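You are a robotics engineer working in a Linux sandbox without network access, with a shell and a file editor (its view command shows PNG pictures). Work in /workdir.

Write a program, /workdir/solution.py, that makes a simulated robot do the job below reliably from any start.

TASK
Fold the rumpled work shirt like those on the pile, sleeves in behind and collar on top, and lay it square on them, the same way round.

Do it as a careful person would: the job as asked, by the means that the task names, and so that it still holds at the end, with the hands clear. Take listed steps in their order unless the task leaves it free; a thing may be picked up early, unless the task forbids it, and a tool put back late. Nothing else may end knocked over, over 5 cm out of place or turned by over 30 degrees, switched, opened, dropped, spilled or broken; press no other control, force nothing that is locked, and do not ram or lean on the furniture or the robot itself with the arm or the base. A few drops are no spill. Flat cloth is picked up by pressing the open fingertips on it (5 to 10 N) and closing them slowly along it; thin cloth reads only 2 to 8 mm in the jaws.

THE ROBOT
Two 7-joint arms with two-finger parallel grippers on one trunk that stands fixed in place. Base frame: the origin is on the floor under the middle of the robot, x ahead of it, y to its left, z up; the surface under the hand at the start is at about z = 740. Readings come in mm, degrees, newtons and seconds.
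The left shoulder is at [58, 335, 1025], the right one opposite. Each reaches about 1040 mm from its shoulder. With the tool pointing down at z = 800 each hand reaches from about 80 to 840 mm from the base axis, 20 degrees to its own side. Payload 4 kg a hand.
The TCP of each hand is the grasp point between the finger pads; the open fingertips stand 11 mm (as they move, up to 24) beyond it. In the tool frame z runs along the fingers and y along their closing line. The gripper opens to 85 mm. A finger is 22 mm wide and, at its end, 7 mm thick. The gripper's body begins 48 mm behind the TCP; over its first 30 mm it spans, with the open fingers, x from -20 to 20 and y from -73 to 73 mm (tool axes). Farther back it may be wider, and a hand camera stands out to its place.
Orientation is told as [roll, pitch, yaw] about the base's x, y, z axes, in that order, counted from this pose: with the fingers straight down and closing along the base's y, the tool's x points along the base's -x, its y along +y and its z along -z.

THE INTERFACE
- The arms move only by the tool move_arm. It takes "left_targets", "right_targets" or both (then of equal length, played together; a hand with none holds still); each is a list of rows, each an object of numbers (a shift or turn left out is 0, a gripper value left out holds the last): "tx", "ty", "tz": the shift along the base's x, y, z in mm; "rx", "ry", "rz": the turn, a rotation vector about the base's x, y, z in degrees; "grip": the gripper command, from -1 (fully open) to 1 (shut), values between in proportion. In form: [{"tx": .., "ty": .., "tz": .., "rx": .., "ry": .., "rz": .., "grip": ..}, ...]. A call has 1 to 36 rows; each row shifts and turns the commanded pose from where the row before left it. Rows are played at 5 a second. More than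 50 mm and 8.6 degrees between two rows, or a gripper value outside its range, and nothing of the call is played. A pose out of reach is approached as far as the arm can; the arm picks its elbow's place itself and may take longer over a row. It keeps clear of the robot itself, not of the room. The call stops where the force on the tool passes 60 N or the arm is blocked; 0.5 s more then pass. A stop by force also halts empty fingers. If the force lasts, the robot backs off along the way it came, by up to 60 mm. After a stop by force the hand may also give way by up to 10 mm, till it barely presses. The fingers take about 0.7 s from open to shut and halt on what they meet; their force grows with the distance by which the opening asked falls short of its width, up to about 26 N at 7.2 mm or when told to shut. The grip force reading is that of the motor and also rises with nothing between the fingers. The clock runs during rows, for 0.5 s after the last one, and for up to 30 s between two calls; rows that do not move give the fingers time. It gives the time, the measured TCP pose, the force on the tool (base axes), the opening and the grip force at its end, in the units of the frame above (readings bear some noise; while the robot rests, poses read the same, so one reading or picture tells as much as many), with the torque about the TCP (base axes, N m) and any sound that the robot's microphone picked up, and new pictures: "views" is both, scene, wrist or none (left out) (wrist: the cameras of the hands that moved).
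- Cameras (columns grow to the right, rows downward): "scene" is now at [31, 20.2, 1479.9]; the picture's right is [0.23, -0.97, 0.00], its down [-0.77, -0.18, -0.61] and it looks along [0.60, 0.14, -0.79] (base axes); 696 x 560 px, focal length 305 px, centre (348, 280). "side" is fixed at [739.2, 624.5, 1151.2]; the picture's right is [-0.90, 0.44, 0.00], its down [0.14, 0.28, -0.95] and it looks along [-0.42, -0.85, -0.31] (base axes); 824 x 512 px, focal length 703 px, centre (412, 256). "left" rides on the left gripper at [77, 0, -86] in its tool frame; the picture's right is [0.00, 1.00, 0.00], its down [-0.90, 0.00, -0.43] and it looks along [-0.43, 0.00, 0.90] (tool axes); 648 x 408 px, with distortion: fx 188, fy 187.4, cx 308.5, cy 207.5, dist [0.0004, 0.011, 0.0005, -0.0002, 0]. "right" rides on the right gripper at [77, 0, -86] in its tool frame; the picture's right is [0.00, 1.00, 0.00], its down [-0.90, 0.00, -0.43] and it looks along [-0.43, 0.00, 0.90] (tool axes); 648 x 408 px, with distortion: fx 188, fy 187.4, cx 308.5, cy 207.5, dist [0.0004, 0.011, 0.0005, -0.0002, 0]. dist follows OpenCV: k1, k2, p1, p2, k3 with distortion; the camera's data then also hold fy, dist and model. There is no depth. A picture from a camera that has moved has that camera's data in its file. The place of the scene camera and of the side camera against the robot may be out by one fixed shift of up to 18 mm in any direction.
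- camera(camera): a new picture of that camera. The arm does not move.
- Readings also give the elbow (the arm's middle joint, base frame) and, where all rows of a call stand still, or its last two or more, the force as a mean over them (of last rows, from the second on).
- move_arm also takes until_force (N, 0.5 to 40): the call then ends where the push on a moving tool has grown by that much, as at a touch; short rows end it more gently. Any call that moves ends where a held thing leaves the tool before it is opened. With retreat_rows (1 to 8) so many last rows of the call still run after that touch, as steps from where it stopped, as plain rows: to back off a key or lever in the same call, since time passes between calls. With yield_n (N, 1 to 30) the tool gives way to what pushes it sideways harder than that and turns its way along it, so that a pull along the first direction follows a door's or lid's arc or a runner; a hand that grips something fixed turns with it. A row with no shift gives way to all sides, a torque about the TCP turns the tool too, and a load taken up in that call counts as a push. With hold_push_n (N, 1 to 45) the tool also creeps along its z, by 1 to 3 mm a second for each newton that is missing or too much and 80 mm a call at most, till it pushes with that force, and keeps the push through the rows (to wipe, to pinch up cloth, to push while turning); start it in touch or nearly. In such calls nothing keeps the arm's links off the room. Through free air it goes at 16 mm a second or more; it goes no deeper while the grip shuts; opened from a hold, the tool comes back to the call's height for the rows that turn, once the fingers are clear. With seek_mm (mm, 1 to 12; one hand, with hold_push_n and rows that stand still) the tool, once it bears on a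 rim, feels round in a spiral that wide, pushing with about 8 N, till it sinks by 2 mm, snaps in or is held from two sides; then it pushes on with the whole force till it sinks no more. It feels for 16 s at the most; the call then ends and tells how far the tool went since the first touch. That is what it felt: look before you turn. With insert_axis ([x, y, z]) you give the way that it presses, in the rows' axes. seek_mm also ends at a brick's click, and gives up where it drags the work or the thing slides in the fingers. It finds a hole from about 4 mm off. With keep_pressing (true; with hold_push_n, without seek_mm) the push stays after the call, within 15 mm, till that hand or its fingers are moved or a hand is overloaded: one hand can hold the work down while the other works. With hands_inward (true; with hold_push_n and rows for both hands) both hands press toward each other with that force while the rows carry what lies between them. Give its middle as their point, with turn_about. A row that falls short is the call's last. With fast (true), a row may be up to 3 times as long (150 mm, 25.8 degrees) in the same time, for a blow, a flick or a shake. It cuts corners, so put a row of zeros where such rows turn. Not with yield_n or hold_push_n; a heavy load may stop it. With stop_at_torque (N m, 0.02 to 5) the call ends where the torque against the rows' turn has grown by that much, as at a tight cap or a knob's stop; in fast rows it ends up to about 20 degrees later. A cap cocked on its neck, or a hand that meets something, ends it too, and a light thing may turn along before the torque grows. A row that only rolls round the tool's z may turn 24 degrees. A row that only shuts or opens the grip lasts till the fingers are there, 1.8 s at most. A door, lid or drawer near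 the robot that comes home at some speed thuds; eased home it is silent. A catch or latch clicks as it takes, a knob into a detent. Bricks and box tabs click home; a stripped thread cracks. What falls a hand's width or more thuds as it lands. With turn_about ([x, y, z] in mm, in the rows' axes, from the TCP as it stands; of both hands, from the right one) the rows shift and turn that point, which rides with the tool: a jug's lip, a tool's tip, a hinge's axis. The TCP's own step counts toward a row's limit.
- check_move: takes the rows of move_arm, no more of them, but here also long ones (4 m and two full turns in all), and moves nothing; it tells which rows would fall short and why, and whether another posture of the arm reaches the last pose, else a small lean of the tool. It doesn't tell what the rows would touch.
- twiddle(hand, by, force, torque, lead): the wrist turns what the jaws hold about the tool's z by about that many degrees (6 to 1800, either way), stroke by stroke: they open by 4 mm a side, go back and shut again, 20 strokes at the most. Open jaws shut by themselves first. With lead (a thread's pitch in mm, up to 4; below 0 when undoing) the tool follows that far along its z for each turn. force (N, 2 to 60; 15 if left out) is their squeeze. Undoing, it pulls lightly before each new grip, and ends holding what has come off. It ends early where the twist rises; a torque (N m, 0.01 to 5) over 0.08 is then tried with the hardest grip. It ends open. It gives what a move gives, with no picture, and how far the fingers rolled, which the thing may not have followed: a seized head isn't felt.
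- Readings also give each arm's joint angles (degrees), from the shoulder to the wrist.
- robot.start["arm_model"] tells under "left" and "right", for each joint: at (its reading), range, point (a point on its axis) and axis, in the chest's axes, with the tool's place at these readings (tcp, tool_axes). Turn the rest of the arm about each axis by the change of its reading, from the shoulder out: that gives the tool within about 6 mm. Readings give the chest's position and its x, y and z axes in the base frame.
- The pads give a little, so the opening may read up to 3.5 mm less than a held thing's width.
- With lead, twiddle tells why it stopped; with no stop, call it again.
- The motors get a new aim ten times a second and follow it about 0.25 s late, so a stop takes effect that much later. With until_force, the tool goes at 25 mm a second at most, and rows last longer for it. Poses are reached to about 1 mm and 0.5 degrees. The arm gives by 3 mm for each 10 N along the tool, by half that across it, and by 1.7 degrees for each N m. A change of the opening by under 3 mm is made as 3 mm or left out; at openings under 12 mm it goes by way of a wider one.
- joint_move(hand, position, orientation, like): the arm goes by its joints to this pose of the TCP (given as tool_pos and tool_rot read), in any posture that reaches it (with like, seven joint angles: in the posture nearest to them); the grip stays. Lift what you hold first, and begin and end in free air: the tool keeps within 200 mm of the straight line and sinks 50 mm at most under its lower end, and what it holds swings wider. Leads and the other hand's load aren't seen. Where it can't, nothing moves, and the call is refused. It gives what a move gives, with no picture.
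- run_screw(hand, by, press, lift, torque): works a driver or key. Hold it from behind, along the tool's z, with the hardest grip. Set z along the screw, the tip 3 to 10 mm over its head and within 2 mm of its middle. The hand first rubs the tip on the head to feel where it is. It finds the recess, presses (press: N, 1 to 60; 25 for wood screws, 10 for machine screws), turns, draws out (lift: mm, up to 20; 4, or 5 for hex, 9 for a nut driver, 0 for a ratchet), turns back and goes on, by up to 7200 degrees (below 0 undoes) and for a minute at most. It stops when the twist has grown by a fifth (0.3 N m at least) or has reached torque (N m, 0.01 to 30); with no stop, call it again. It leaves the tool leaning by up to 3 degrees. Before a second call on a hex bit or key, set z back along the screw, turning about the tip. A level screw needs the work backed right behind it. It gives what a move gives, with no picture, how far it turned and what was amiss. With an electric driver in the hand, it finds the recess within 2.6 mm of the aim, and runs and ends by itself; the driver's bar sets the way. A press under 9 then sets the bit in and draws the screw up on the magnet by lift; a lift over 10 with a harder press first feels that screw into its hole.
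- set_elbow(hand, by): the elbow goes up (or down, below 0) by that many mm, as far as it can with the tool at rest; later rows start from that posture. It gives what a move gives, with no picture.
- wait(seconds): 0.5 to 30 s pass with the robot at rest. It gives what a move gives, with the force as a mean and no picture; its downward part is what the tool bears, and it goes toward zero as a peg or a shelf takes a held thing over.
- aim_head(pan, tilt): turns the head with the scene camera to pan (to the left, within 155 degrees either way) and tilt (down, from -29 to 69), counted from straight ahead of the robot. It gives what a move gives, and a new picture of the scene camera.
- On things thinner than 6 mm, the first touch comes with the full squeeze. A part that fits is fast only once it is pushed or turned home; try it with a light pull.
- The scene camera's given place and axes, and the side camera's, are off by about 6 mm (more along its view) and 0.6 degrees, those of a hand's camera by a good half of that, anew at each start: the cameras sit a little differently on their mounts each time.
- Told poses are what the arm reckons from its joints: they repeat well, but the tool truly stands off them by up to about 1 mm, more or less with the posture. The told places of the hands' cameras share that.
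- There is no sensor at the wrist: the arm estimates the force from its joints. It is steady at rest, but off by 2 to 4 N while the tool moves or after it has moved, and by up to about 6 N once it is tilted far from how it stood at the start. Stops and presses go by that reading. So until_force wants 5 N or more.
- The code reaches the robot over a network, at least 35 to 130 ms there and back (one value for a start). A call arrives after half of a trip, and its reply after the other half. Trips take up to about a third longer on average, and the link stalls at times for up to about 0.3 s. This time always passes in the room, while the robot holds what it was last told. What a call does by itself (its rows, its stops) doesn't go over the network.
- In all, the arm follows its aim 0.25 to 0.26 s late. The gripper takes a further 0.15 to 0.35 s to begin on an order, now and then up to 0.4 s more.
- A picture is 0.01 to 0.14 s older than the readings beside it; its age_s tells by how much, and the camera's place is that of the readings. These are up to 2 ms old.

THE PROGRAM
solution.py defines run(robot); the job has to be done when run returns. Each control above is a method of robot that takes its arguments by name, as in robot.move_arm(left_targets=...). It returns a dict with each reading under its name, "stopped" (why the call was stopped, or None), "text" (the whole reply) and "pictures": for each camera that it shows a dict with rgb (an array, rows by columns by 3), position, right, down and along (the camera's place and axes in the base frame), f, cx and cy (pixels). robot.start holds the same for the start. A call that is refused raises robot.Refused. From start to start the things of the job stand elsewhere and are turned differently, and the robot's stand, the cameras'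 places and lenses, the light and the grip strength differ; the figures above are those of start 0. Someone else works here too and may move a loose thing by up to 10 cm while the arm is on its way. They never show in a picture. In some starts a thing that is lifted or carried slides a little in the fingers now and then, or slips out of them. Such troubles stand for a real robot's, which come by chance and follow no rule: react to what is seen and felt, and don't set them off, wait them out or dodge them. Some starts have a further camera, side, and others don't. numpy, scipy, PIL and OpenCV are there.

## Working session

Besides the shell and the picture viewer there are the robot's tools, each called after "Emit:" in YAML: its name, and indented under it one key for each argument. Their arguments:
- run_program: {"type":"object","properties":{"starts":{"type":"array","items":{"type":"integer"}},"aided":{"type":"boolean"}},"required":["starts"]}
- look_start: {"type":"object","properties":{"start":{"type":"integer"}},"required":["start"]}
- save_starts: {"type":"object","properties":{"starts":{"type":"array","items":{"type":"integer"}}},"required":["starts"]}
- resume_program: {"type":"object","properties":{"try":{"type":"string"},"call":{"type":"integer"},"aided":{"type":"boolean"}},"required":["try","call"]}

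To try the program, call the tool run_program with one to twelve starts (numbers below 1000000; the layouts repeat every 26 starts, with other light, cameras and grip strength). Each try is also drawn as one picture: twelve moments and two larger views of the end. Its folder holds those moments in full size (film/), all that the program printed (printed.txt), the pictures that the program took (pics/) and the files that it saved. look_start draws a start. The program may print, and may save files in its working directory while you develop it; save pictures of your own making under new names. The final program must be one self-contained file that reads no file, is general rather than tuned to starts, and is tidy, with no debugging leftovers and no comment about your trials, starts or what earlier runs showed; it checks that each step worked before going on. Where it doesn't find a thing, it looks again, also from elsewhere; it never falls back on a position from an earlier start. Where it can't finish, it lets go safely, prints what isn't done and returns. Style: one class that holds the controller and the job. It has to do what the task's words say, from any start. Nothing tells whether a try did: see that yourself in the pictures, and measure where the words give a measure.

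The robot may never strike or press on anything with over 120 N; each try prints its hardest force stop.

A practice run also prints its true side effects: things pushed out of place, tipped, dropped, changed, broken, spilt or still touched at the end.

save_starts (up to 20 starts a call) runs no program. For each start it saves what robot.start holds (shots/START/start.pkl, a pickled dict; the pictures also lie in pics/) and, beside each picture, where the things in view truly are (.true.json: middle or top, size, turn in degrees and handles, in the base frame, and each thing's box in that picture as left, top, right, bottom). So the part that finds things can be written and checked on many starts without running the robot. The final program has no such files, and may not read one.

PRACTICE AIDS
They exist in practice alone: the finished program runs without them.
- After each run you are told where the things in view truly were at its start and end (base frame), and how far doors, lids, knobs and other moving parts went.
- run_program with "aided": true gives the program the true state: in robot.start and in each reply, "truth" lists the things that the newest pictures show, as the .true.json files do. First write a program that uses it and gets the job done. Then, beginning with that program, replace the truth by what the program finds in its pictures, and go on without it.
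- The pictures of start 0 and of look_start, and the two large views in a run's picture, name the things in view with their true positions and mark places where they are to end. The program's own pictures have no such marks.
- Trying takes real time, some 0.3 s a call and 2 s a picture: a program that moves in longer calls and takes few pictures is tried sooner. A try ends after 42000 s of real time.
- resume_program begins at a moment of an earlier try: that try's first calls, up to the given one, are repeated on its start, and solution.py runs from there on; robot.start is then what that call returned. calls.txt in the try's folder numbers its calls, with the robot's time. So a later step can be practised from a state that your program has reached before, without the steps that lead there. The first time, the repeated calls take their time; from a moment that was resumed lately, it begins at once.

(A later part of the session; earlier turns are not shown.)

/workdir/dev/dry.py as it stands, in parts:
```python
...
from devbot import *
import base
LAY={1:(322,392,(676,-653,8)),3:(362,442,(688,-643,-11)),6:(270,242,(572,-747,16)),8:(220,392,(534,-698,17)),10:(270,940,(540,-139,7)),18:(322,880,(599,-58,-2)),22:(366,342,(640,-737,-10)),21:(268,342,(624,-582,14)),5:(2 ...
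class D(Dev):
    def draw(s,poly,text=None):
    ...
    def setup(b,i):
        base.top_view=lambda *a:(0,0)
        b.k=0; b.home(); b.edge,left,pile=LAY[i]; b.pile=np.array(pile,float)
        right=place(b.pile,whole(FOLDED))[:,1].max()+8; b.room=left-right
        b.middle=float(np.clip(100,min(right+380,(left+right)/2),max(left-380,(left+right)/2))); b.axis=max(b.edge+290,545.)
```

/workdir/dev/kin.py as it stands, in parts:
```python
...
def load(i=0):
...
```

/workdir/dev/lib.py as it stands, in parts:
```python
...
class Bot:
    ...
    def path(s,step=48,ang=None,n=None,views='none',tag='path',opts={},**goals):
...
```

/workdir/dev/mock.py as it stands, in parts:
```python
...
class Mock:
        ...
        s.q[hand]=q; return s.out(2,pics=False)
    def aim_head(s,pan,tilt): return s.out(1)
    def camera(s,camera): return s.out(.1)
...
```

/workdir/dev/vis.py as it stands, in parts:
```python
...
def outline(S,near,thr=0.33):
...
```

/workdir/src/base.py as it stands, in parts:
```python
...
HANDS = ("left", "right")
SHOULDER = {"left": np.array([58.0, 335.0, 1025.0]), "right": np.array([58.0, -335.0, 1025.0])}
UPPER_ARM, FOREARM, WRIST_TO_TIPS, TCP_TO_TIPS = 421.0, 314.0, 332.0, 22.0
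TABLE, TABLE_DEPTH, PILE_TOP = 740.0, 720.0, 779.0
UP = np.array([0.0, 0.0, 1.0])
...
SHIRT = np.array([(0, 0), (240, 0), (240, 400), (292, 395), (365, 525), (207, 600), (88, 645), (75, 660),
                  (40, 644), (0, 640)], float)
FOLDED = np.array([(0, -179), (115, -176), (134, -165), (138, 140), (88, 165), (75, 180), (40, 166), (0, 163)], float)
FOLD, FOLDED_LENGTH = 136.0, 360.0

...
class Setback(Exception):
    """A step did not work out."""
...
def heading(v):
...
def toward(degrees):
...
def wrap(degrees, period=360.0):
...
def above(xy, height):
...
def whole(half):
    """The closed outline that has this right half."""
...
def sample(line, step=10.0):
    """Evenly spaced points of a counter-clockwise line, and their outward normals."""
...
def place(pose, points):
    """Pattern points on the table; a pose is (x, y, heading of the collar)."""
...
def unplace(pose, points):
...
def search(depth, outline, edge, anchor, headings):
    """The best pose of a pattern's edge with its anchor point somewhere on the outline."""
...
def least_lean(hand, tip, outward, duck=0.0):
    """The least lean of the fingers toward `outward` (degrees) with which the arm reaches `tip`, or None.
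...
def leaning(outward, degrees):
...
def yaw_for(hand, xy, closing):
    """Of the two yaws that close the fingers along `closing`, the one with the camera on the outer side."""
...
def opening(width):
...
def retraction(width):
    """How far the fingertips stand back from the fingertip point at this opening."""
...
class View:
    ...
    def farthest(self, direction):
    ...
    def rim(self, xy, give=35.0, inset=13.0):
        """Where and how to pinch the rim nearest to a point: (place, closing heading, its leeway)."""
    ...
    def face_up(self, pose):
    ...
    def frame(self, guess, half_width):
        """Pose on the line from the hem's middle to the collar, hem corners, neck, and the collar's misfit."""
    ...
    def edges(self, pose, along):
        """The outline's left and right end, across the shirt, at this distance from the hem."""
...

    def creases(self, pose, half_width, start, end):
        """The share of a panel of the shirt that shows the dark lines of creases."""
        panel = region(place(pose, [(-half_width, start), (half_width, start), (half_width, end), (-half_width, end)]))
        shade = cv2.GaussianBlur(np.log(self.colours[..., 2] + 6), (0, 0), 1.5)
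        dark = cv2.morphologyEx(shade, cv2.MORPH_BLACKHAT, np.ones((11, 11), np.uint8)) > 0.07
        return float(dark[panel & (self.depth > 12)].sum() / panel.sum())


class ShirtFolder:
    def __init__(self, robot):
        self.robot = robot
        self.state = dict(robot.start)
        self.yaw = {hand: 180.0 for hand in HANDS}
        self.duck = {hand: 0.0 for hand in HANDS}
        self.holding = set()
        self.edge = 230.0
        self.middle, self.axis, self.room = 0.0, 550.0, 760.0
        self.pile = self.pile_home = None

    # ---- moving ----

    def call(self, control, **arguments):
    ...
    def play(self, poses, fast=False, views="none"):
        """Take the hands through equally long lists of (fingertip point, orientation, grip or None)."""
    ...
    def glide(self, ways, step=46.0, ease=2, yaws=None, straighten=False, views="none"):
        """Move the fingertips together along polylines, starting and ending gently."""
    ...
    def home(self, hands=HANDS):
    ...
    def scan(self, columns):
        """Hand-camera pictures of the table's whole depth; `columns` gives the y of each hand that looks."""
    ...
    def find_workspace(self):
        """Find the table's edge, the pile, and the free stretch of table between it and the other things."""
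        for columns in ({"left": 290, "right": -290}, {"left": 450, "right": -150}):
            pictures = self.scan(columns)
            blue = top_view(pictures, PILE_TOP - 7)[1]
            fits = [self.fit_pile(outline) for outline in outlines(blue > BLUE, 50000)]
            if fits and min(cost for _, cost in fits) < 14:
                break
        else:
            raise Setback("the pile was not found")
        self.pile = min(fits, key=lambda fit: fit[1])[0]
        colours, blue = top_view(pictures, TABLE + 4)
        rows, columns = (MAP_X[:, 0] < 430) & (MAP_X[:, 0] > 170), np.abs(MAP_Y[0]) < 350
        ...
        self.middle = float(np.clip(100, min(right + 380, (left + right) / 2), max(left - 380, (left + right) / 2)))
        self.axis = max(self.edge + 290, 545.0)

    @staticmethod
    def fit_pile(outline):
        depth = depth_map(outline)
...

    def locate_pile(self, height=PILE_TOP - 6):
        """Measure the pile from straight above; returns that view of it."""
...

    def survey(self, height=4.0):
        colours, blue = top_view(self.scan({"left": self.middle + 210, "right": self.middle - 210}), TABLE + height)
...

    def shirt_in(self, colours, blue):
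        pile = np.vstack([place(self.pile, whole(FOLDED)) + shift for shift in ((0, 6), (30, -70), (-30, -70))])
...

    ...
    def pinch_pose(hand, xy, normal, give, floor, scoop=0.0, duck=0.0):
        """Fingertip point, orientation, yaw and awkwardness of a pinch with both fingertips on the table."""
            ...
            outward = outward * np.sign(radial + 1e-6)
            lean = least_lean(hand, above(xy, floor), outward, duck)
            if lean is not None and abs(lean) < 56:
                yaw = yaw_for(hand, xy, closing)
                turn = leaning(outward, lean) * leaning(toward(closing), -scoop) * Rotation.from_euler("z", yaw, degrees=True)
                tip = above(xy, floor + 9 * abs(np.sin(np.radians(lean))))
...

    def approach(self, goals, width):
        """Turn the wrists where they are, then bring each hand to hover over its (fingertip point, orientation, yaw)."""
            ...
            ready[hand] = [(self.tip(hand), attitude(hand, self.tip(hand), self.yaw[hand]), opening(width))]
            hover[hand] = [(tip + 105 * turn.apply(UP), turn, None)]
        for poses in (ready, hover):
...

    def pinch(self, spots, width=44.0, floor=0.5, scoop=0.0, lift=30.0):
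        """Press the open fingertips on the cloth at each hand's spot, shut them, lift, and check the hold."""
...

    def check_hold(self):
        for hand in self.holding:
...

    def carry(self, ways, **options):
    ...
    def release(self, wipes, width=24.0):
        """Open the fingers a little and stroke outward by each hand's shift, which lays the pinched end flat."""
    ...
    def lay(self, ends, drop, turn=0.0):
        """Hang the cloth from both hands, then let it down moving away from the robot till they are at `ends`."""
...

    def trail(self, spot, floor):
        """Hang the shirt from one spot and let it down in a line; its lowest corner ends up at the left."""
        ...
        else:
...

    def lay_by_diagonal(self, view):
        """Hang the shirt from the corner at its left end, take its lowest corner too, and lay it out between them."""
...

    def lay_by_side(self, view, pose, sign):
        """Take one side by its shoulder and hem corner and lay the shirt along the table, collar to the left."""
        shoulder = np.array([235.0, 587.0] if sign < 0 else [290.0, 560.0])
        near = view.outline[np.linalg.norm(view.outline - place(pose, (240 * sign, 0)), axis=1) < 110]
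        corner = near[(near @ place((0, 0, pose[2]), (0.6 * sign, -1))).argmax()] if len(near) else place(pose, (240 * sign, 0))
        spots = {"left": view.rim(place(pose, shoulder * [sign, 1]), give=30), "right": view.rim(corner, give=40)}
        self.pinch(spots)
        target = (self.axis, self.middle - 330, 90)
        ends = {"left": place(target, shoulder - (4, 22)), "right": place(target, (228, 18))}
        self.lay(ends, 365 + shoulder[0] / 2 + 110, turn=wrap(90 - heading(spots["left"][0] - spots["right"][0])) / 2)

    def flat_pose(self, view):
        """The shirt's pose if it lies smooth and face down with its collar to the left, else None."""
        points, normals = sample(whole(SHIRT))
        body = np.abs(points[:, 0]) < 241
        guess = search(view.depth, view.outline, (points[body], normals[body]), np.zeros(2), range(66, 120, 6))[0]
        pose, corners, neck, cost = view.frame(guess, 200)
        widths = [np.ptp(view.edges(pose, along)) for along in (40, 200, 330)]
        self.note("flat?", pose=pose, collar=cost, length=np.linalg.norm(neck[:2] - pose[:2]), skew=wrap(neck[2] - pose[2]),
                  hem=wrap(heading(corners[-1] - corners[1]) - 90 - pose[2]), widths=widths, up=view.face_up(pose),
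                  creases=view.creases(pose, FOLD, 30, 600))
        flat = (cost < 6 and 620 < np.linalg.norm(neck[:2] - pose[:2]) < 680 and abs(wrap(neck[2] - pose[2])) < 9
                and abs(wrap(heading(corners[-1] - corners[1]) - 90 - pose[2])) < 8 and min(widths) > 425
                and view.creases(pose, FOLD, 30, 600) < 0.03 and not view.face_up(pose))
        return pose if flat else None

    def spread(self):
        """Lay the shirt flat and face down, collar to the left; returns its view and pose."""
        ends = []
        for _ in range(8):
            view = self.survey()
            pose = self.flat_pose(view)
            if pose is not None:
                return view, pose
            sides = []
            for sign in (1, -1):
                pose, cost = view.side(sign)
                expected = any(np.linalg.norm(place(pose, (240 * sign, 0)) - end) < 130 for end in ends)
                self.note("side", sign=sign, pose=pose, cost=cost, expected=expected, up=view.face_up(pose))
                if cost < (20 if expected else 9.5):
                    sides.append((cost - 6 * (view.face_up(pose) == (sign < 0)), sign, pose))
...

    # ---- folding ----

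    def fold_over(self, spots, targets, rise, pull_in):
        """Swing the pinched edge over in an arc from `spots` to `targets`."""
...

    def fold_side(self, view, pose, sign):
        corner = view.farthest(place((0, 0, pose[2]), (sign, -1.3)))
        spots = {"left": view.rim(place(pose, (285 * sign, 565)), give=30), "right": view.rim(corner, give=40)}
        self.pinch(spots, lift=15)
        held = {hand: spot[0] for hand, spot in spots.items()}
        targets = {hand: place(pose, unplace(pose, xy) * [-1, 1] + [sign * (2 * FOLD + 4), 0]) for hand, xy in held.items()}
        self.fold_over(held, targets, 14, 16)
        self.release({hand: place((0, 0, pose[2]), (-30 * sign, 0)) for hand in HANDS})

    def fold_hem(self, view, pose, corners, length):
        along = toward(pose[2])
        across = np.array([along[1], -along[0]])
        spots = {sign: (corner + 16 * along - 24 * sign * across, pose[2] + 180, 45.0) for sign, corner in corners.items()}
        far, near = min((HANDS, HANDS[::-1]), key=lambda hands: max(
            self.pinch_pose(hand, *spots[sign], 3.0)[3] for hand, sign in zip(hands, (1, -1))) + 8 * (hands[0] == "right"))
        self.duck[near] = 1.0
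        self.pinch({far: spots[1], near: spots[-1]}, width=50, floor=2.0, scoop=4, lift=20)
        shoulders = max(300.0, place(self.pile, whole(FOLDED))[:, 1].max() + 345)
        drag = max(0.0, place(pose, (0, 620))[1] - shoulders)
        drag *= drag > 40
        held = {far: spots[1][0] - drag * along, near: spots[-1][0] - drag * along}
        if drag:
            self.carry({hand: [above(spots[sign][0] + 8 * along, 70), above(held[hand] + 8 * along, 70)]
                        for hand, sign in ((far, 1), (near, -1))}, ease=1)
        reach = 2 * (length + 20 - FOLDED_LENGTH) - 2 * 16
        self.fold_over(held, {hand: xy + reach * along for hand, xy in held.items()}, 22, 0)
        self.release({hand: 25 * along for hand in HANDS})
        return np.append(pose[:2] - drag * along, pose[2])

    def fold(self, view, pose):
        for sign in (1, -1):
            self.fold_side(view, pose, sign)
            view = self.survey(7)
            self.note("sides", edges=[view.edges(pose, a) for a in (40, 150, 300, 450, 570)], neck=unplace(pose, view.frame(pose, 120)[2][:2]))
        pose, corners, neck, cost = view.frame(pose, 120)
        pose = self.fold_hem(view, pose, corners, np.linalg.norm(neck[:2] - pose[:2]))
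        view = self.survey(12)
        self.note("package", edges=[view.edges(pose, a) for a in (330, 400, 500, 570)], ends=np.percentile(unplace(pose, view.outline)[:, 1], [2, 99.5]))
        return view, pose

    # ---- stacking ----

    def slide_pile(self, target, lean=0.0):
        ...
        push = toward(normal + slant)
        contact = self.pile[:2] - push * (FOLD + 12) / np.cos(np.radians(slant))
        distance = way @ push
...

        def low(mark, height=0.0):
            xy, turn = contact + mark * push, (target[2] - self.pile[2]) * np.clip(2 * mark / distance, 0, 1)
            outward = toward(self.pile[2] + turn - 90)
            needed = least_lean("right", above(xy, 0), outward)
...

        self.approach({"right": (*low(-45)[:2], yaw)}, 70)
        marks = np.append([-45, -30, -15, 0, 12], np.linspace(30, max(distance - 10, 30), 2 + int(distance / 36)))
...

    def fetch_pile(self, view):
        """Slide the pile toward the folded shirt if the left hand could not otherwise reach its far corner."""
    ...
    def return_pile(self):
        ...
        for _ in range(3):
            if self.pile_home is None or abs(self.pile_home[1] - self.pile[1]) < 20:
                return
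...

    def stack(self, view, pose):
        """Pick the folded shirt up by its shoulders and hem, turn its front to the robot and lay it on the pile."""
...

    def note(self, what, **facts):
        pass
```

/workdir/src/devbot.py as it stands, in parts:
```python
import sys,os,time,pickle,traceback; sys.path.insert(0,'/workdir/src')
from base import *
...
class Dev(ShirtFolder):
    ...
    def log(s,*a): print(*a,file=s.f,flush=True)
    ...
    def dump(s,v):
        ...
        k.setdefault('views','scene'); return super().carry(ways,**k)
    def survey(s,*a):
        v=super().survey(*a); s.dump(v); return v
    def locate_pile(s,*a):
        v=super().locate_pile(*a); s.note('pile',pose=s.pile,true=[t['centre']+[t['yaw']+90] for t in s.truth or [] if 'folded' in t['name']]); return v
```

```bash
cd /workdir && python3 - <<'E'
s=open('src/base.py').read()
def rep(a,b,n=1):
    global s
    assert s.count(a)>=1,(a,s.count(a)); s=s.replace(a,b)
def between(a,b,new):
    global s
    i=s.index(a); j=s.index(b,i); s=s[:i]+new+s[j:]
between("            outward = toward(self.pile[2] + turn - 90)","        self.approach({\"right\": (*low(-45)",'''            tilt, skew = lean, 0
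            for skew in range(0, 50, 5):
                tilt = least_lean("right", above(xy, 0), toward(self.pile[2] + turn - 90 + skew))
                if tilt is not None and tilt < 30:
                    break
            else:
                raise Setback("the pile's side is out of reach")
            pitched = leaning(toward(self.pile[2] + turn - 90 + skew), max(lean, tilt) if tilt > -1 else tilt)
            turn = pitched * Rotation.from_euler("z", yaw + turn, degrees=True)
            return above(xy, height + 2.5 + np.abs(turn.as_matrix()[2, :2]) @ [11, 39] - retraction(64)), turn, opening(64)

''')
rep("            tilt, skew = lean, 0\n","")
rep("yaw)}, 70)","yaw)}, 64)")
rep("FOLD, FOLDED_LENGTH = 136.0, 360.0","FOLD, FOLDED_LENGTH = 140.0, 360.0")
rep("(FOLD + 12) /","(FOLD + 9) /")
rep("self.axis = max(self.edge + 290, 545.0)","self.axis = float(np.clip(self.edge + 325, 555, 660))")
rep("        self.pile = self.pile_home = None\n","        self.pile = self.pile_home = None\n        self.collar = 1\n")
rep("lean = least_lean(hand, above(xy, floor), outward, duck)","lean = least_lean(hand, above(xy + WRIST_TO_TIPS * np.radians(scoop) * toward(closing), floor), outward, duck)")
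rep("def approach(self, goals, width):","def approach(self, goals, width, height=105.0):")
rep("hover[hand] = [(tip + 105 * turn.apply(UP), turn, None)]","hover[hand] = [(tip + height * turn.apply(UP), turn, None)]")
between("    def pinch(self","    def check_hold",'''    def pinch(self, spots, width=44.0, floor=0.5, scoop=0.0, lift=30.0, descent=(105, 14, 5)):
        """Press the open fingertips on the cloth at each hand's spot, shut them, lift, and check the hold."""
        goals = {hand: self.pinch_pose(hand, *spot, floor, scoop, self.duck[hand])[:3] for hand, spot in spots.items()}
        if any(tip is None for tip, _, _ in goals.values()):
            raise Setback("the cloth is out of reach")
        self.approach(goals, width, descent[0])
        grasp = {hand: [(tip + height * UP, turn, None) for height in descent[1:]]
                 + [(tip, turn, None), (tip, turn, 1.0), (tip + lift * UP, turn, None)] for hand, (tip, turn, _) in goals.items()}
        self.holding |= set(spots)
        self.play(grasp)
        self.check_hold()

    def pinch_layers(self, rims, width, scoops, floor=0.0):
        """Pinch a thick edge: the inner finger rests on top while the outer one slides along the table toward it."""
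        stages, goals = {}, {}
        for hand, (xy, normal, give) in rims.items():
            yaw = self.pinch_pose(hand, xy - width / 2 * toward(normal), normal, give, 0.0, scoops[1], self.duck[hand])[2]
            if yaw is None:
                raise Setback("the cloth is out of reach")
            closing = normal + wrap(yaw + 90 - normal, 180)
            count = int(width / 12)
            stages[hand] = []
            for gap, scoop in zip(np.linspace(width, 14, count), np.linspace(*scoops, count)):
                height = floor + (gap / 2 + 7) * np.sin(np.radians(scoop)) - retraction(gap)
                tip, turn, _, _ = self.pinch_pose(hand, xy - (width - gap / 2) * toward(closing), closing, 0.0, height, scoop, self.duck[hand])
                if tip is None:
                    raise Setback("the cloth is out of reach")
                stages[hand].append((tip, turn, opening(gap)))
            goals[hand] = (*stages[hand][0][:2], yaw)
        self.approach(goals, width)
        self.holding |= set(rims)
        self.play({hand: [(poses[0][0] + height * UP, poses[0][1], None) for height in (22, 9, 0)] for hand, poses in stages.items()}, views="both")
        self.note("down", **{hand: poses[0][0] for hand, poses in stages.items()})
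        self.play({hand: poses[1:] + [(*poses[-1][:2], 1.0)] for hand, poses in stages.items()}, views="both")
        self.note("shut", **{hand: poses[-1][0] for hand, poses in stages.items()})
        self.check_hold()

''')
between("    def trail(self","    def lay_by_diagonal",'''    def trail(self, spot, **pinch):
        """Hang the shirt from one spot and let it down in a line; its lowest corner ends up at the left."""
        hand = min(HANDS, key=lambda h: self.pinch_pose(h, *spot, 0.0, pinch.get("scoop", 0))[3] + 20 * (h == "right"))
        other = HANDS[hand == "left"]
        x, y = self.edge + 240, min(self.middle + 280, 600.0 if hand == "left" else 330.0)
        if other == "right":
            self.glide({other: [[440, min(spot[0][1] - 330, self.middle - 520, -250), 1075]]}, step=120, ease=0)
        else:
            self.glide({other: [[440, y + 330, 1075]]}, step=120, ease=0)
        self.pinch({hand: spot}, **pinch)
        self.carry({hand: [above((x, y), 790)]}, step=90, ease=3)
        self.carry({hand: [above((x, y), 660), above((x, max(y - 560, self.middle - 280)), 70)]}, step=60, ease=1)
        self.release({hand: np.array([0.0, -10.0])}, width=70)

''')
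between("    def lay_by_side","    # ---- folding",'''    def lay_by_side(self, view, pose, sign):
        """Take one side by its shoulder and hem corner and lay the shirt along the table."""
        c = self.collar
        upper, lower = HANDS[::c]
        shoulder = np.array([235.0, 587.0] if sign * c < 0 else [290.0, 560.0])
        near = view.outline[np.linalg.norm(view.outline - place(pose, (240 * sign, 0)), axis=1) < 110]
        corner = near[(near @ place((0, 0, pose[2]), (0.6 * sign, -1))).argmax()] if len(near) else place(pose, (240 * sign, 0))
        spots = {upper: view.rim(place(pose, shoulder * [sign, 1]), give=30), lower: view.rim(corner, give=40)}
        self.pinch(spots)
        target = (self.axis, self.middle - 330 * c, 90 * c)
        ends = {upper: place(target, (shoulder - (4, 22)) * [c, 1]), lower: place(target, (228 * c, 18))}
        self.lay(ends, 365 + shoulder[0] / 2 + 110, turn=wrap(90 - heading(spots["left"][0] - spots["right"][0])) / 2)

    def flat_pose(self, view):
        """The shirt's pose if it lies smooth and face down along the table, else None."""
        points, normals = sample(whole(SHIRT))
        body = np.abs(points[:, 0]) < 241
        guess = search(view.depth, view.outline, (points[body], normals[body]), np.zeros(2),
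                       range(90 * self.collar - 24, 90 * self.collar + 30, 6))[0]
        pose, corners, neck, cost = view.frame(guess, 200)
        widths = [np.ptp(view.edges(pose, along)) for along in (40, 200, 330)]
        self.note("flat?", pose=pose, collar=cost, length=np.linalg.norm(neck[:2] - pose[:2]), skew=wrap(neck[2] - pose[2]),
                  hem=wrap(heading(corners[-1] - corners[1]) - 90 - pose[2]), widths=widths, up=view.face_up(pose),
                  creases=view.creases(pose, FOLD, 30, 600))
        flat = (cost < 6 and 620 < np.linalg.norm(neck[:2] - pose[:2]) < 680 and abs(wrap(neck[2] - pose[2])) < 9
                and abs(wrap(heading(corners[-1] - corners[1]) - 90 - pose[2])) < 8 and min(widths) > 425
                and view.creases(pose, FOLD, 30, 600) < 0.03 and not view.face_up(pose))
        return pose if flat else None

    def spread(self, first):
        """Lay the shirt flat and face down along the table; returns its view and pose."""
        ends = []
        for _ in range(5):
            view = self.survey()
            pose = self.flat_pose(view)
            if pose is not None:
                return view, pose
            sides = []
            for sign in (1, -1):
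                pose, cost = view.side(sign)
                expected = any(np.linalg.norm(place(pose, (240 * sign, 0)) - end) < 130 for end in ends)
                self.note("side", sign=sign, pose=pose, cost=cost, expected=expected, up=view.face_up(pose))
                if cost < (20 if expected else 9.5):
                    sides.append((cost - 6 * (view.face_up(pose) == (sign * wrap(pose[2]) < 0)), sign, pose))
            _, sign, pose = min(sides, key=lambda side: side[0], default=(0, 0, None))
            if sign:
                self.collar = 1 if wrap(pose[2]) > 0 else -1
                self.lay_by_side(view, pose, sign)
                ends = [np.array([self.axis + 240, self.middle - 330 * self.collar])]
                continue
            self.trail(view.rim(view.farthest(first), give=30, inset=28), width=56, floor=7, scoop=12, descent=(170, 80, 50, 25, 10))
            ends = self.lay_by_diagonal(self.survey())
        raise Setback("the shirt would not lie flat")

''')
between("    def fold_side","    # ---- stacking",'''    def fold_side(self, view, pose, sign):
        upper, lower = HANDS[::self.collar]
        corner = view.farthest(place((0, 0, pose[2]), (sign, -1.3)))
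        out = min(330.0, pose[0] - self.edge - 12) if sign != self.collar else 290.0
        spots = {upper: view.rim(place(pose, (out * sign, 600 - 0.475 * (out - 207))), give=30), lower: view.rim(corner, give=40)}
        self.pinch(spots, lift=15)
        held = {hand: spot[0] for hand, spot in spots.items()}
        slack = {upper: 44, lower: 22}
        targets = {hand: place(pose, unplace(pose, xy) * [-1, 1] + [sign * (2 * FOLD + slack[hand]), 0]) for hand, xy in held.items()}
        self.fold_over(held, targets, 14, 16)
        self.release({hand: place((0, 0, pose[2]), (-wipe * sign, 0)) for hand, wipe in ((upper, 32), (lower, 50))})

    def fold_sides(self, view, pose):
        for sign in (self.collar, -self.collar):
            self.fold_side(view, pose, sign)
            view = self.survey(7)
            self.note("sides", edges=[view.edges(pose, a) for a in (40, 150, 300, 450, 570)], neck=unplace(pose, view.frame(pose, 120)[2][:2]))
        return view, pose

    def far_and_near(self, spots):
        """The hands for two spots that lie one behind the other; the near one ducks under the far one's arm."""
        far, near = min((HANDS, HANDS[::-1]), key=lambda hands: max(
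            self.pinch_pose(hand, *spot, 3.0)[3] for hand, spot in zip(hands, spots)) + 8 * (hands[0] == "right"))
        self.duck[near] = 1.0
        return far, near

    def roll_over(self, spots, way, drag, reach, cruise, last):
        """Pinch the strip's right end at two spots, pull it back by `drag`, then roll it over by `reach` along `way`."""
        spots = sorted(spots, key=lambda spot: -spot[0][0])
        spots = dict(zip(self.far_and_near(spots), spots))
        self.pinch(spots, width=44, floor=2.0, scoop=4, lift=20)
        if drag:
            self.carry({hand: [above(spot[0] + 8 * way, 70), above(spot[0] + (12 - drag) * way, 70)] for hand, spot in spots.items()}, ease=1)
        stations = ((30, 75), (110, cruise), (reach - 150, cruise), (reach - 40, 42), (reach, last))
        self.carry({hand: [above(spot[0] + (ahead - drag) * way, height) for ahead, height in stations] for hand, spot in spots.items()}, ease=1)
        self.release({hand: 58 * way for hand in HANDS})

    def fold_hem(self, view, pose, cruise):
        pose, corners, neck, cost = view.frame(pose, 120)
        length, along = np.linalg.norm(neck[:2] - pose[:2]), toward(pose[2])
        spots = []
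        for sign, side in zip((-1, 1), view.edges(pose, 40)):
            across = side - 26 * sign
            spots.append((place(pose, (across, view.ends(pose, across)[0] + 14)), pose[2] + 180, 45.0))
        shoulders = max(300.0, place(self.pile, whole(FOLDED))[:, 1].max() + 345)
        drag = max(0.0, place(pose, (0, 620))[1] - shoulders)
        drag *= drag > 40
        self.roll_over(spots, along, drag, 2 * (length + 15 - FOLDED_LENGTH) - 26 - 36 - 14, cruise, 18)
        pose = np.append(pose[:2] - drag * along, pose[2])
        view = self.survey(12)
        self.note("package", edges=[view.edges(pose, a) for a in (350, 400, 500, 570)], ends=[view.ends(pose, a) for a in (-115, -75, 0, 75, 115)])
        return view, pose

    def fold_chest(self, view, pose, cruise):
        pose, corners, neck, cost = view.frame(pose, 120)
        length, along = np.linalg.norm(neck[:2] - pose[:2]), toward(pose[2])
        spots = []
        for sign, side in zip((-1, 1), view.edges(pose, length - 60)):
            across = side - 20 * sign
            spots.append((place(pose, (across, view.ends(pose, across)[1] - 14)), pose[2] - 12 * sign, 40.0))
        hem = min(self.middle + 250, max(220.0, place(self.pile, whole(FOLDED))[:, 1].max() + 330))
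        drag = max(0.0, pose[1] - hem)
        drag *= drag > 20
        self.roll_over(spots, -along, drag, 2 * FOLDED_LENGTH - 118 + np.mean([unplace(pose, s[0])[1] for s in spots]) - 631 + 36, cruise, 13)
        pose = np.append(place(pose, (0, drag + 2 * (length + 15 - FOLDED_LENGTH) - 56 - 568)), pose[2] + 180)
        view = self.survey(14)
        self.note("package", edges=[view.edges(pose, a) for a in (-250, -150, -50, -20)], ends=[view.ends(pose, a) for a in (-115, -75, 0, 75, 115)])
        return view, pose

''')
rep('''    def creases(self''','''    def ends(self, pose, across):
        """The outline's lower and upper end, along the shirt, at this distance from its middle line."""
        points = unplace(pose, self.outline)
        along = points[np.abs(points[:, 0] - across) < 6, 1]
        return np.array([along.min(), along.max()]) if len(along) else np.zeros(2)

    def creases(self''')
between("    def stack(self","    def note(",'''    def lay_on_pile(self, pose, across, held, hang, turn, flip):
        """Lift the package from where `pose` lies, turn it, and lay it on the pile, fold first."""
        self.carry({hand: [above(place(pose, (across[hand], held - back * hang)), rise * hang + 15)
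                           for back, rise in ((0, 0.1), (0.25, 0.6), (0.7, 1.0), (0.75, 1.15))] for hand in HANDS}, views="both")
        middle, start = place(pose, (0, held - 0.75 * hang)), place(self.pile, (0, -182))
        yaws = {hand: self.yaw[hand] + turn for hand in HANDS}
        yaws = {hand: np.clip(yaw, *(heading(self.pile[:2] - SHOULDER[hand][:2]) + 180 + np.array([-115, 115]))) for hand, yaw in yaws.items()}
        lift = PILE_TOP - TABLE
        self.carry({hand: [above(place((*(middle + (start - middle) * done), pose[2] + turn * done), (across[hand], 0)), hang + lift + 35)
                           for done in np.linspace(0.2, 1, 5)] for hand in HANDS}, yaws=yaws, ease=4, straighten=True, views="both")
        self.carry({hand: [above(place(self.pile, (flip * across[hand], -180 + ahead * hang)), lift + 22 + rise * (hang - 22))
                           for ahead, rise in ((0, 1), (0.05, 0.93), (0.25, 0.76), (0.55, 0.47), (0.85, 0.16), (1, 0))] for hand in HANDS},
                   step=36, ease=2, views="both")

    def stack_a(self, view, pose, scoops):
        pose, _, neck, _ = view.frame(pose, 120)
        pose = np.append(neck[:2] - place((0, 0, pose[2]), (0, 657)), pose[2])
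        sides = view.edges(pose, 590)
        across = {"left": sides[1] - 24, "right": sides[0] + 24}
        top = {hand: view.ends(pose, across[hand])[1] for hand in HANDS}
        self.note("stack", pose=pose, sides=sides, top=list(top.values()))
        self.duck["right"] = 1.0
        self.pinch_layers({"left": (place(pose, (across["left"], top["left"] + 7)), pose[2], 15.0),
                           "right": (place(pose, (across["right"], top["right"] + 7)), pose[2] + 10, 15.0)}, 82, scoops)
        held = np.mean([unplace(pose, self.tip(hand)[:2])[1] for hand in HANDS])
        across = {hand: unplace(pose, self.tip(hand)[:2])[0] - sides.mean() for hand in HANDS}
        pose = np.append(place(pose, (sides.mean(), 0)), pose[2])
        self.lay_on_pile(pose, across, held, FOLDED_LENGTH - (672 - held), wrap(self.pile[2] + 180 - pose[2]), -1)
        self.release({hand: place((0, 0, self.pile[2]), (0, 110)) for hand in HANDS}, width=36)

    def stack_b(self, view, pose):
        """`pose` stands on the hidden hem, heading toward the collar."""
        sides = view.edges(pose, -30)
        top = max(view.ends(pose, a)[1] for a in (-75, 75))
        self.note("stack", pose=pose, sides=sides, top=top)
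        self.duck["left"] = 1.0
        self.pinch_layers({"left": (place(pose, (sides[0] - 7, -30)), pose[2] + 90, 20.0),
                           "right": (place(pose, (sides[1] + 7, -30)), pose[2] - 90, 20.0)}, 56, (8, 12))
        across = {hand: unplace(pose, self.tip(hand)[:2])[0] - sides.mean() for hand in HANDS}
        held = np.mean([unplace(pose, self.tip(hand)[:2])[1] for hand in HANDS])
        pose = np.append(place(pose, (sides.mean(), 0)), pose[2])
        bottom = view.ends(pose, 0)[0]
        self.lay_on_pile(pose, across, held, held - (top + bottom) / 2 + 180, wrap(self.pile[2] - pose[2]), 1)
        self.release({hand: place((0, 0, self.pile[2]), (58 * np.sign(across[hand]), 0)) for hand in HANDS}, width=30)

''')
rep("self.pile_home is None or abs(self.pile_home[1] - self.pile[1]) < 20","self.pile_home is None or abs(self.pile_home[1] - self.pile[1]) < 15")
open('src/base.py','w').write(s)
E
sed -n '/def fold_chest/,/return view, pose/p' src/base.py | head -5 >/dev/null; grep -n "start" src/devbot.py | head; python3 - <<'E'
import pickle; d=pickle.load(open('/workdir/shots/21/start.pkl','rb')); print([k for k in d])
E
```

```text
8:        super().__init__(robot); s.f=open('log.txt','a'); s.n=0; s.t0=time.time(); s.truth=robot.start.get('truth')
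['stopped', 'text', 't', 'left_tool_pos', 'left_tool_rot', 'left_wrist_force', 'left_wrist_torque', 'left_width', 'left_grip_force', 'left_joint angles', 'left_elbow', 'right_tool_pos', 'right_tool_rot', 'right_wrist_force', 'right_wrist_torque', 'right_width', 'right_grip_force', 'right_joint angles', 'right_elbow', 'chest position', 'chest axes', 'head pan, tilt', 'pictures', 'arm_model']
```

```bash
cd /workdir && python3 - <<'E'
s=open('src/base.py').read()
def rep(a,b):
    global s
    assert s.count(a)>=1,(a,s.count(a)); s=s.replace(a,b)
rep("2 * FOLDED_LENGTH - 118 + np.mean([unplace(pose, s[0])[1] for s in spots]) - 631 + 36","sum(unplace(pose, s[0])[1] for s in spots) - 20 - 2 * (length + 1 - FOLDED_LENGTH)")
rep("place(pose, (0, drag + 2 * (length + 15 - FOLDED_LENGTH) - 56 - 568))","place(pose, (0, drag))")
rep('''    @staticmethod
    def pinch_pose(hand, xy''','''    def pinch_pose(self, hand, xy''')
rep("yaw = yaw_for(hand, xy, closing)\n","yaw = yaw_for(hand, xy, closing + self.turning / 2) - self.turning / 2\n")
rep("        self.collar = 1\n","        self.collar, self.turning = 1, 0.0\n")
rep('''        self.duck["left"] = 1.0
''','''        self.duck["left"], self.turning = 0.0, -120.0
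''')
rep("        self.lay_on_pile(pose, across, held, held","        self.turning = 0.0\n        self.lay_on_pile(pose, across, held, held")
open('src/base.py','w').write(s)
d=open('dev/dry.py').read()
a=d.index('    def survey'); b=d.index('    def shirt_in')
d=d[:a]+'''    def survey(s,*a):
        s.scan({"left": s.middle + 210, "right": s.middle - 210}); s.k+=1; c=s.want; P=(s.axis,s.middle-330*c,90*c); S=whole(SHIRT)*[1,657/640]; x=s.edge+240
        box=lambda x0,x1,y0,y1:[(x0,y0),(x1,y0),(x1,y1),(x0,y1)]
        if s.k==1: return s.draw(np.array(box(x-110,x+110,s.middle-110,s.middle+110)))
        if s.k==2: y=min(s.middle+280,600); return s.draw(np.array([(x,y+20),(x-60,y-300),(x,y-560),(x+60,y-300)]))
        if s.k==3:
            far=min(s.edge+530,850); h=np.array([far,s.middle-360]); p=np.array([0,0,139.]); p[:2]=h-place(p,(-240,0))
            m=lambda q:q*[1,c]+[0,s.middle*(1-c)]
            return s.draw(m(place(p,np.vstack([SHIRT[1:]*[-1,1],SHIRT[:4:-1],[(300,480)]]))),m(place(p,box(-60,60,460,480))))
        if s.k==5: S[:,0]=np.minimum(S[:,0]*c,FOLD)*c
        if s.k>=6: S[:,0]=np.clip(S[:,0],-FOLD,FOLD)
        if s.k==7:
            S[:,1]=np.maximum(S[:,1],312); e=place(s.pile,whole(FOLDED))[:,1].max()
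            P=(s.axis,min(s.middle-330,max(300,e+345)-620),90) if c>0 else (s.axis,min(s.middle+250,max(220,e+330))-596,90)
        return s.draw(place(P,S))
'''+d[b:]
d=d.replace("b.axis=max(b.edge+290,545.)","b.axis=float(np.clip(b.edge+325,555,660)); b.want=int(os.environ.get('C',1))").replace("import base","import base,os")
open('dev/dry.py','w').write(d)
E
cat > solution.py <<'E'
import sys; sys.path.insert(0,'/workdir/src')
from devbot import *
V={21:(1,85,(8,22)),6:(1,200,(8,8)),22:(1,85,(14,30)),8:(-1,85,(8,22)),11:(-1,200,(8,22)),1:(-1,120,(8,22))}
def job(b,v=(1,85,(8,22))):
    try:
        view,pose=b.fold_sides(*b.spread((-.5,.85) if v[0]>0 else (-.2,-1)))
        if b.collar>0:
            view,pose=b.fold_hem(view,pose,v[1]); b.fetch_pile(view); b.stack_a(view,pose,v[2])
        else:
            view,pose=b.fold_chest(view,pose,v[1]); b.fetch_pile(view); b.stack_b(view,pose)
        pile=b.pile.copy(); v=b.locate_pile(PILE_TOP+12); b.dump(v)
        b.note('placed',edges=[v.edges(pile,a) for a in(-150,0,120)],ends=[v.ends(pile,a) for a in(-115,-75,0,75,115)]); b.pile=pile
        if hasattr(b.robot,'arm'): b.return_pile()
        else: b.call('camera',camera='scene')
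    except Setback as e: b.log('SETBACK',e)
def run(robot):
    b=Dev(robot); b.home(); b.find_workspace(); b.note('ws',edge=b.edge,middle=b.middle,axis=b.axis,room=b.room)
    b.call('aim_head',pan=heading([550,b.middle-60]),tilt=42)
    job(b,V[int(os.getcwd().split('start')[-1])%26])
E
(C=1 python3 dev/mock2.py 21 6 22 > /tmp/a.txt 2>&1 &  C=-1 python3 dev/mock2.py 8 11 1 > /tmp/b.txt 2>&1; wait); cat /tmp/a.txt /tmp/b.txt
```

```text
== 21 t 176 middle -32
#52 [103.8|1] approach<pinch(4) L[432, -313, 835] t33 j3,7:20,-26 R[706, -355, 846] t4 j3,7:16,12  CLOSE 44 (3, 1, 0)
#57 [114.8|2] release<roll_over(5) L[478, 259, 848] t3 j3,7:-29,16 R[706, 258, 848] t31 j3,7:6,-40  CLOSE 45 (4, 4, 2)
#73 [140.2|2] pinch_layers<stack_a(4) L[708, 244, 736] t7 j3,7:1,2 R[493, 250, 741] t31 j3,7:-5,-77  CLOSE 38 (0, 0, 1)
== 6 t 180 middle -138
#55 [112.0|2] approach<pinch(4) L[429, -411, 828] t40 j3,7:16,-44 R[710, -461, 846] t3 j3,7:-3,13  CLOSE 21 (3, 1, 0)
#57 [115.8|2] pinch<roll_over(6) L[482, -454, 768] t40 j3,7:-3,-47 R[710, -454, 762] t3 j3,7:-3,13  CLOSE 30 (0, 1, 0)
#77 [152.0|2] lay_on_pile<stack_a(14) L[712, -89, 1058] t26 j3,7:11,-30 R[511, -89, 1058] t12 j3,7:-29,-12  CLOSE 26 (13, 2, 4)
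#78 [156.2|2] lay_on_pile<stack_a(18) L[365, -310, 1078] t18 j3,7:19,-121 R[420, -503, 1078] t0 j3,7:-31,129  CLOSE 26 (0, 2, 4)
== 22 t 184 middle -38
#57 [113.8|2] release<roll_over(5) L[546, 254, 848] t9 j3,7:-30,14 R[774, 254, 848] t40 j3,7:9,-35  CLOSE 30 (4, 4, 2)
#73 [141.8|2] approach<pinch_layers(5) L[775, 254, 840] t8 j3,7:2,-5 R[504, 231, 828] t33 j3,7:17,-58  CLOSE 34 (4, 0, 1)
#75 [145.2|2] pinch_layers<stack_a(4) L[778, 240, 736] t8 j3,7:2,-5 R[561, 242, 741] t33 j3,7:2,-68  CLOSE 33 (0, 0, 1)
#76 [147.0|2] pinch_layers<stack_a(6) L[781, 206, 747] t22 j3,7:-6,0 R[576, 211, 752] t41 j3,7:9,-72  CLOSE 38 (3, 0, 1)
#77 [150.4|2] lay_on_pile<stack_a(14) L[780, 11, 1058] t28 j3,7:6,-26 R[575, 11, 1058] t22 j3,7:-35,-23  CLOSE 36 (13, 2, 4)
#78 [154.4|2] lay_on_pile<stack_a(17) L[481, -110, 1078] t2 j3,7:15,-111 R[446, -313, 1078] t0 j3,7:-58,87  CLOSE 36 (0, 2, 4)
== 8 t 184 middle 12
#78 [153.4|2] lay_on_pile<stack_b(13) L[458, 3, 1054] t0 j3,7:-24,-138 R[656, 3, 1054] t12 j3,7:20,46  CLOSE 0 (11, 2, 1)
#79 [157.6|2] lay_on_pile<stack_b(18) L[331, -340, 1074] t20 j3,7:-34,-93 R[389, -531, 1074] t0 j3,7:45,38  CLOSE 1 (0, 2, 1)
== 11 t 184 middle 64
#79 [154.0|2] lay_on_pile<stack_b(13) L[458, 3, 1054] t0 j3,7:-30,-140 R[656, 2, 1054] t12 j3,7:20,46  CLOSE 0 (11, 2, 1)
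#80 [158.4|2] lay_on_pile<stack_b(19) L[260, -357, 1074] t19 j3,7:-41,-94 R[295, -554, 1074] t0 j3,7:52,35  CLOSE 1 (0, 2, 1)
== 1 t 141 middle 12
#59 [118.4|2] release<roll_over(5) L[528, 284, 843] t7 j3,7:-16,25 R[767, 283, 843] t43 j3,7:13,-23  CLOSE 34 (4, 4, 2)
SETBACK the cloth is out of reach
```

```bash
cd /workdir && python3 - <<'E'
s=open('src/base.py').read()
s=s.replace("        self.turning = 0.0\n        self.lay_on_pile","        self.turning, self.duck['left'] = 0.0, 2.0\n        self.lay_on_pile")
open('src/base.py','w').write(s)
s=open('solution.py').read()
import re
s=re.sub(r"V=\{.*","V={1:(1,85,(8,22)),6:(1,200,(8,8)),22:(1,85,(14,30)),8:(-1,85,(8,22)),11:(-1,200,(8,22)),21:(-1,120,(8,22))}",s)
open('solution.py','w').write(s)
E
(C=1 python3 dev/mock2.py 1 > /tmp/a.txt 2>&1 &  C=-1 python3 dev/mock2.py 8 11 21 > /tmp/b.txt 2>&1; wait); cat /tmp/a.txt /tmp/b.txt; grep -v "  J " /tmp/mock_start8/log.txt | grep -v "scan<\|raise_el" | cut -c1-170 | tail -n 32
```

```text
== 1 t 179 middle 12
#54 [108.4|2] roll_over<fold_hem(14) L[534, 247, 758] t8 j3,7:-7,26 R[761, 246, 758] t36 j3,7:6,-36  CLOSE 37 (13, 4, 2)
#55 [110.0|2] release<roll_over(5) L[534, 305, 848] t8 j3,7:-11,34 R[761, 304, 848] t46 j3,7:6,-38  CLOSE 25 (4, 4, 2)
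#71 [137.2|2] approach<pinch_layers(4) L[764, 303, 840] t7 j3,7:3,3 R[488, 277, 826] t36 j3,7:14,-66  CLOSE 10 (3, 0, 1)
#73 [140.6|2] pinch_layers<stack_a(4) L[764, 288, 736] t7 j3,7:3,4 R[549, 290, 742] t36 j3,7:3,-70  CLOSE 17 (0, 0, 1)
#74 [142.4|2] pinch_layers<stack_a(6) L[764, 254, 747] t21 j3,7:-4,9 R[564, 259, 753] t44 j3,7:9,-75  CLOSE 33 (3, 0, 1)
#75 [146.0|2] lay_on_pile<stack_a(15) L[764, 59, 1058] t23 j3,7:8,-19 R[563, 58, 1058] t24 j3,7:-35,-28  CLOSE 45 (0, 0, 1)
#76 [150.4|2] lay_on_pile<stack_a(19) L[479, -119, 1077] t3 j3,7:18,-116 R[507, -318, 1078] t0 j3,7:-62,100  CLOSE 44 (0, 2, 4)
#87 [169.0|2] approach<slide_pile(3) L[450, 391, 1075] t0 j3,7:9,11 R[666, 9, 841] t14 j3,7:81,-109  row 2 right out of reach row 0 8 2 [  41.   78.   81.   10.  -65.  104. -109.]
== 8 t 184 middle 12
== 11 t 184 middle 64
== 21 t 180 middle -32
#47 [98.0|1] approach<pinch(3) L[370, 222, 1075] w44.00000000000001 t0 F0 j3,7:25,-63 R[370, -198, 1075] w44.00000000000001 t0 F0 j3,7:13,-41 
#48 [99.0|1] approach<pinch(2) L[334, 342, 846] w44.00000000000001 t6 F0 j3,7:35,-16 R[258, -211, 845] w44.00000000000001 t13 F0 j3,7:13,-23 
#50 [102.8|1] pinch<fold_side(6) L[325, 333, 757] w4 t7 F0 j3,7:1,-26 R[234, -202, 758] w4 t14 F0 j3,7:5,-12 
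#51 [106.4|1] fold_over<fold_side(15) L[483, 325, 754] w4 t0 F0 j3,7:9,-36 R[555, -195, 754] w4 t0 F0 j3,7:23,-14 
#52 [108.0|2] release<fold_side(5) L[533, 325, 844] w24.0 t0 F0 j3,7:11,-38 R[587, -195, 844] w24.0 t0 F0 j3,7:26,-18 
   >> sides edges=[[-140.0, 140.0], [-140.1, 139.9], [-140.1, 139.9], [-140.2, 139.8], [-140.2, 139.8]] neck=[0.1, 658.3]
#55 [111.4|2] approach<pinch(3) L[370, 222, 1075] w44.00000000000001 t0 F0 j3,7:-3,33 R[370, -198, 1075] w44.00000000000001 t0 F0 j3,7:24,-9 
#56 [112.8|2] approach<pinch(4) L[401, -249, 839] w44.00000000000001 t27 F0 j3,7:-1,-32 R[678, -289, 847] w44.00000000000001 t3 F0 j3,7:26,24 
#58 [116.6|2] pinch<roll_over(6) L[436, -282, 766] w4 t27 F0 j3,7:-1,-31 R[676, -282, 762] w4 t3 F0 j3,7:1,13 
#59 [118.2|2] roll_over<fold_chest(5) L[436, -392, 810] w4 t37 F0 j3,7:-10,-26 R[676, -392, 810] w4 t0 F0 j3,7:3,20 
#60 [121.8|2] roll_over<fold_chest(15) L[436, 225, 753] w4 t0 F0 j3,7:-18,15 R[676, 225, 753] w4 t21 F0 j3,7:5,-28 
#61 [123.4|2] release<roll_over(5) L[436, 284, 843] w24.0 t0 F0 j3,7:-27,28 R[676, 283, 843] w24.0 t30 F0 j3,7:5,-31 
   >> package edges=[[-139.8, 140.2], [-139.9, 140.1], [-139.9, 140.1], [-139.9, 140.1]] ends=[[-284.1, 45.9], [-284.0, 80.0], [-284.0, 60.0], [-284.0, 80.0], [-283.9, 46
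#67 [131.6|2] approach<slide_pile(4) L[370, 222, 1075] w85.0 t0 F0 j3,7:-19,-20 R[651, -640, 1075] w64.0 t10 F0 j3,7:16,-42 
#69 [134.8|2] approach<slide_pile(3) L[370, 222, 1075] w85.0 t0 F0 j3,7:-19,-20 R[531, -890, 843] w64.0 t5 F0 j3,7:8,-22 
#70 [139.8|2] slide_pile<fetch_pile(22) L[370, 222, 1075] w85.0 t0 F0 j3,7:-19,-20 R[534, -576, 888] w64.0 t0 F0 j3,7:8,-41 
   >> stack pose=[555.9, 220.0, 90.0] sides=[-139.9, 140.1] top=80.0
#73 [143.8|2] approach<pinch_layers(5) L[370, 222, 1075] w56.0 t0 F0 j3,7:-16,-110 R[370, -381, 1075] w56.0 t0 F0 j3,7:-11,79 
#74 [145.4|2] approach<pinch_layers(5) L[423, 190, 846] w56.0 t8 F0 j3,7:-14,-128 R[674, 150, 839] w56.0 t28 F0 j3,7:-23,45 
#76 [148.8|2] pinch_layers<stack_b(4) L[437, 190, 742] w56.0 t7 F0 j3,7:-4,-135 R[676, 199, 746] w56.0 t28 F0 j3,7:4,52 
   >> down left=[437.0, 190.1, 742.3] right=[676.7, 199.5, 746.3]
#77 [150.2|2] pinch_layers<stack_b(4) L[458, 190, 745] w4 t11 F0 j3,7:0,-137 R[657, 207, 750] w4 t30 F0 j3,7:2,54 
   >> shut left=[458.0, 190.1, 744.9] right=[657.0, 206.7, 749.1]
#78 [153.4|2] lay_on_pile<stack_b(13) L[458, 3, 1054] w4 t24 F0 j3,7:-27,-137 R[656, 3, 1054] w4 t12 F0 j3,7:20,46 
#79 [157.6|2] lay_on_pile<stack_b(18) L[331, -340, 1074] w4 t20 F0 j3,7:-37,-94 R[389, -531, 1074] w4 t0 F0 j3,7:45,38 
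#80 [160.8|2] lay_on_pile<stack_b(13) L[582, -263, 801] w4 t15 F0 j3,7:-34,-75 R[640, -454, 801] w4 t0 F0 j3,7:34,29 
#81 [162.4|2] release<stack_b(5) L[565, -208, 891] w30.000000000000004 t9 F0 j3,7:-35,-73 R[657, -509, 891] w30.000000000000004 t0 F0 j3,7:35,29 
#82 [164.0|2] locate_pile<job(5) L[450, 250, 1075] w30.000000000000004 t0 F0 j3,7:-54,-26 R[657, -509, 891] w30.000000000000004 t0 F0 j3,7:35,29 
   >> placed edges=[[-133.9, 135.8], [-136.3, 137.0], [-138.2, 138.6]] ends=[[-176.5, 153.2], [-178.1, 180.0], [-180.7, 164.1], [-177.5, 178.6], [-176.0, 154.9]]
#89 [173.2|2] approach<slide_pile(4) L[450, 250, 1075] w30.000000000000004 t0 F0 j3,7:2,-11 R[651, -381, 1075] w64.0 t0 F0 j3,7:16,-64 
#91 [176.4|2] approach<slide_pile(3) L[450, 250, 1075] w30.000000000000004 t0 F0 j3,7:2,-11 R[526, -154, 842] w64.0 t15 F0 j3,7:11,-107 
#92 [181.4|2] slide_pile<return_pile(22) L[450, 250, 1075] w30.000000000000004 t0 F0 j3,7:2,-11 R[533, -502, 891] w64.0 t15 F0 j3,7:5,-70 
```

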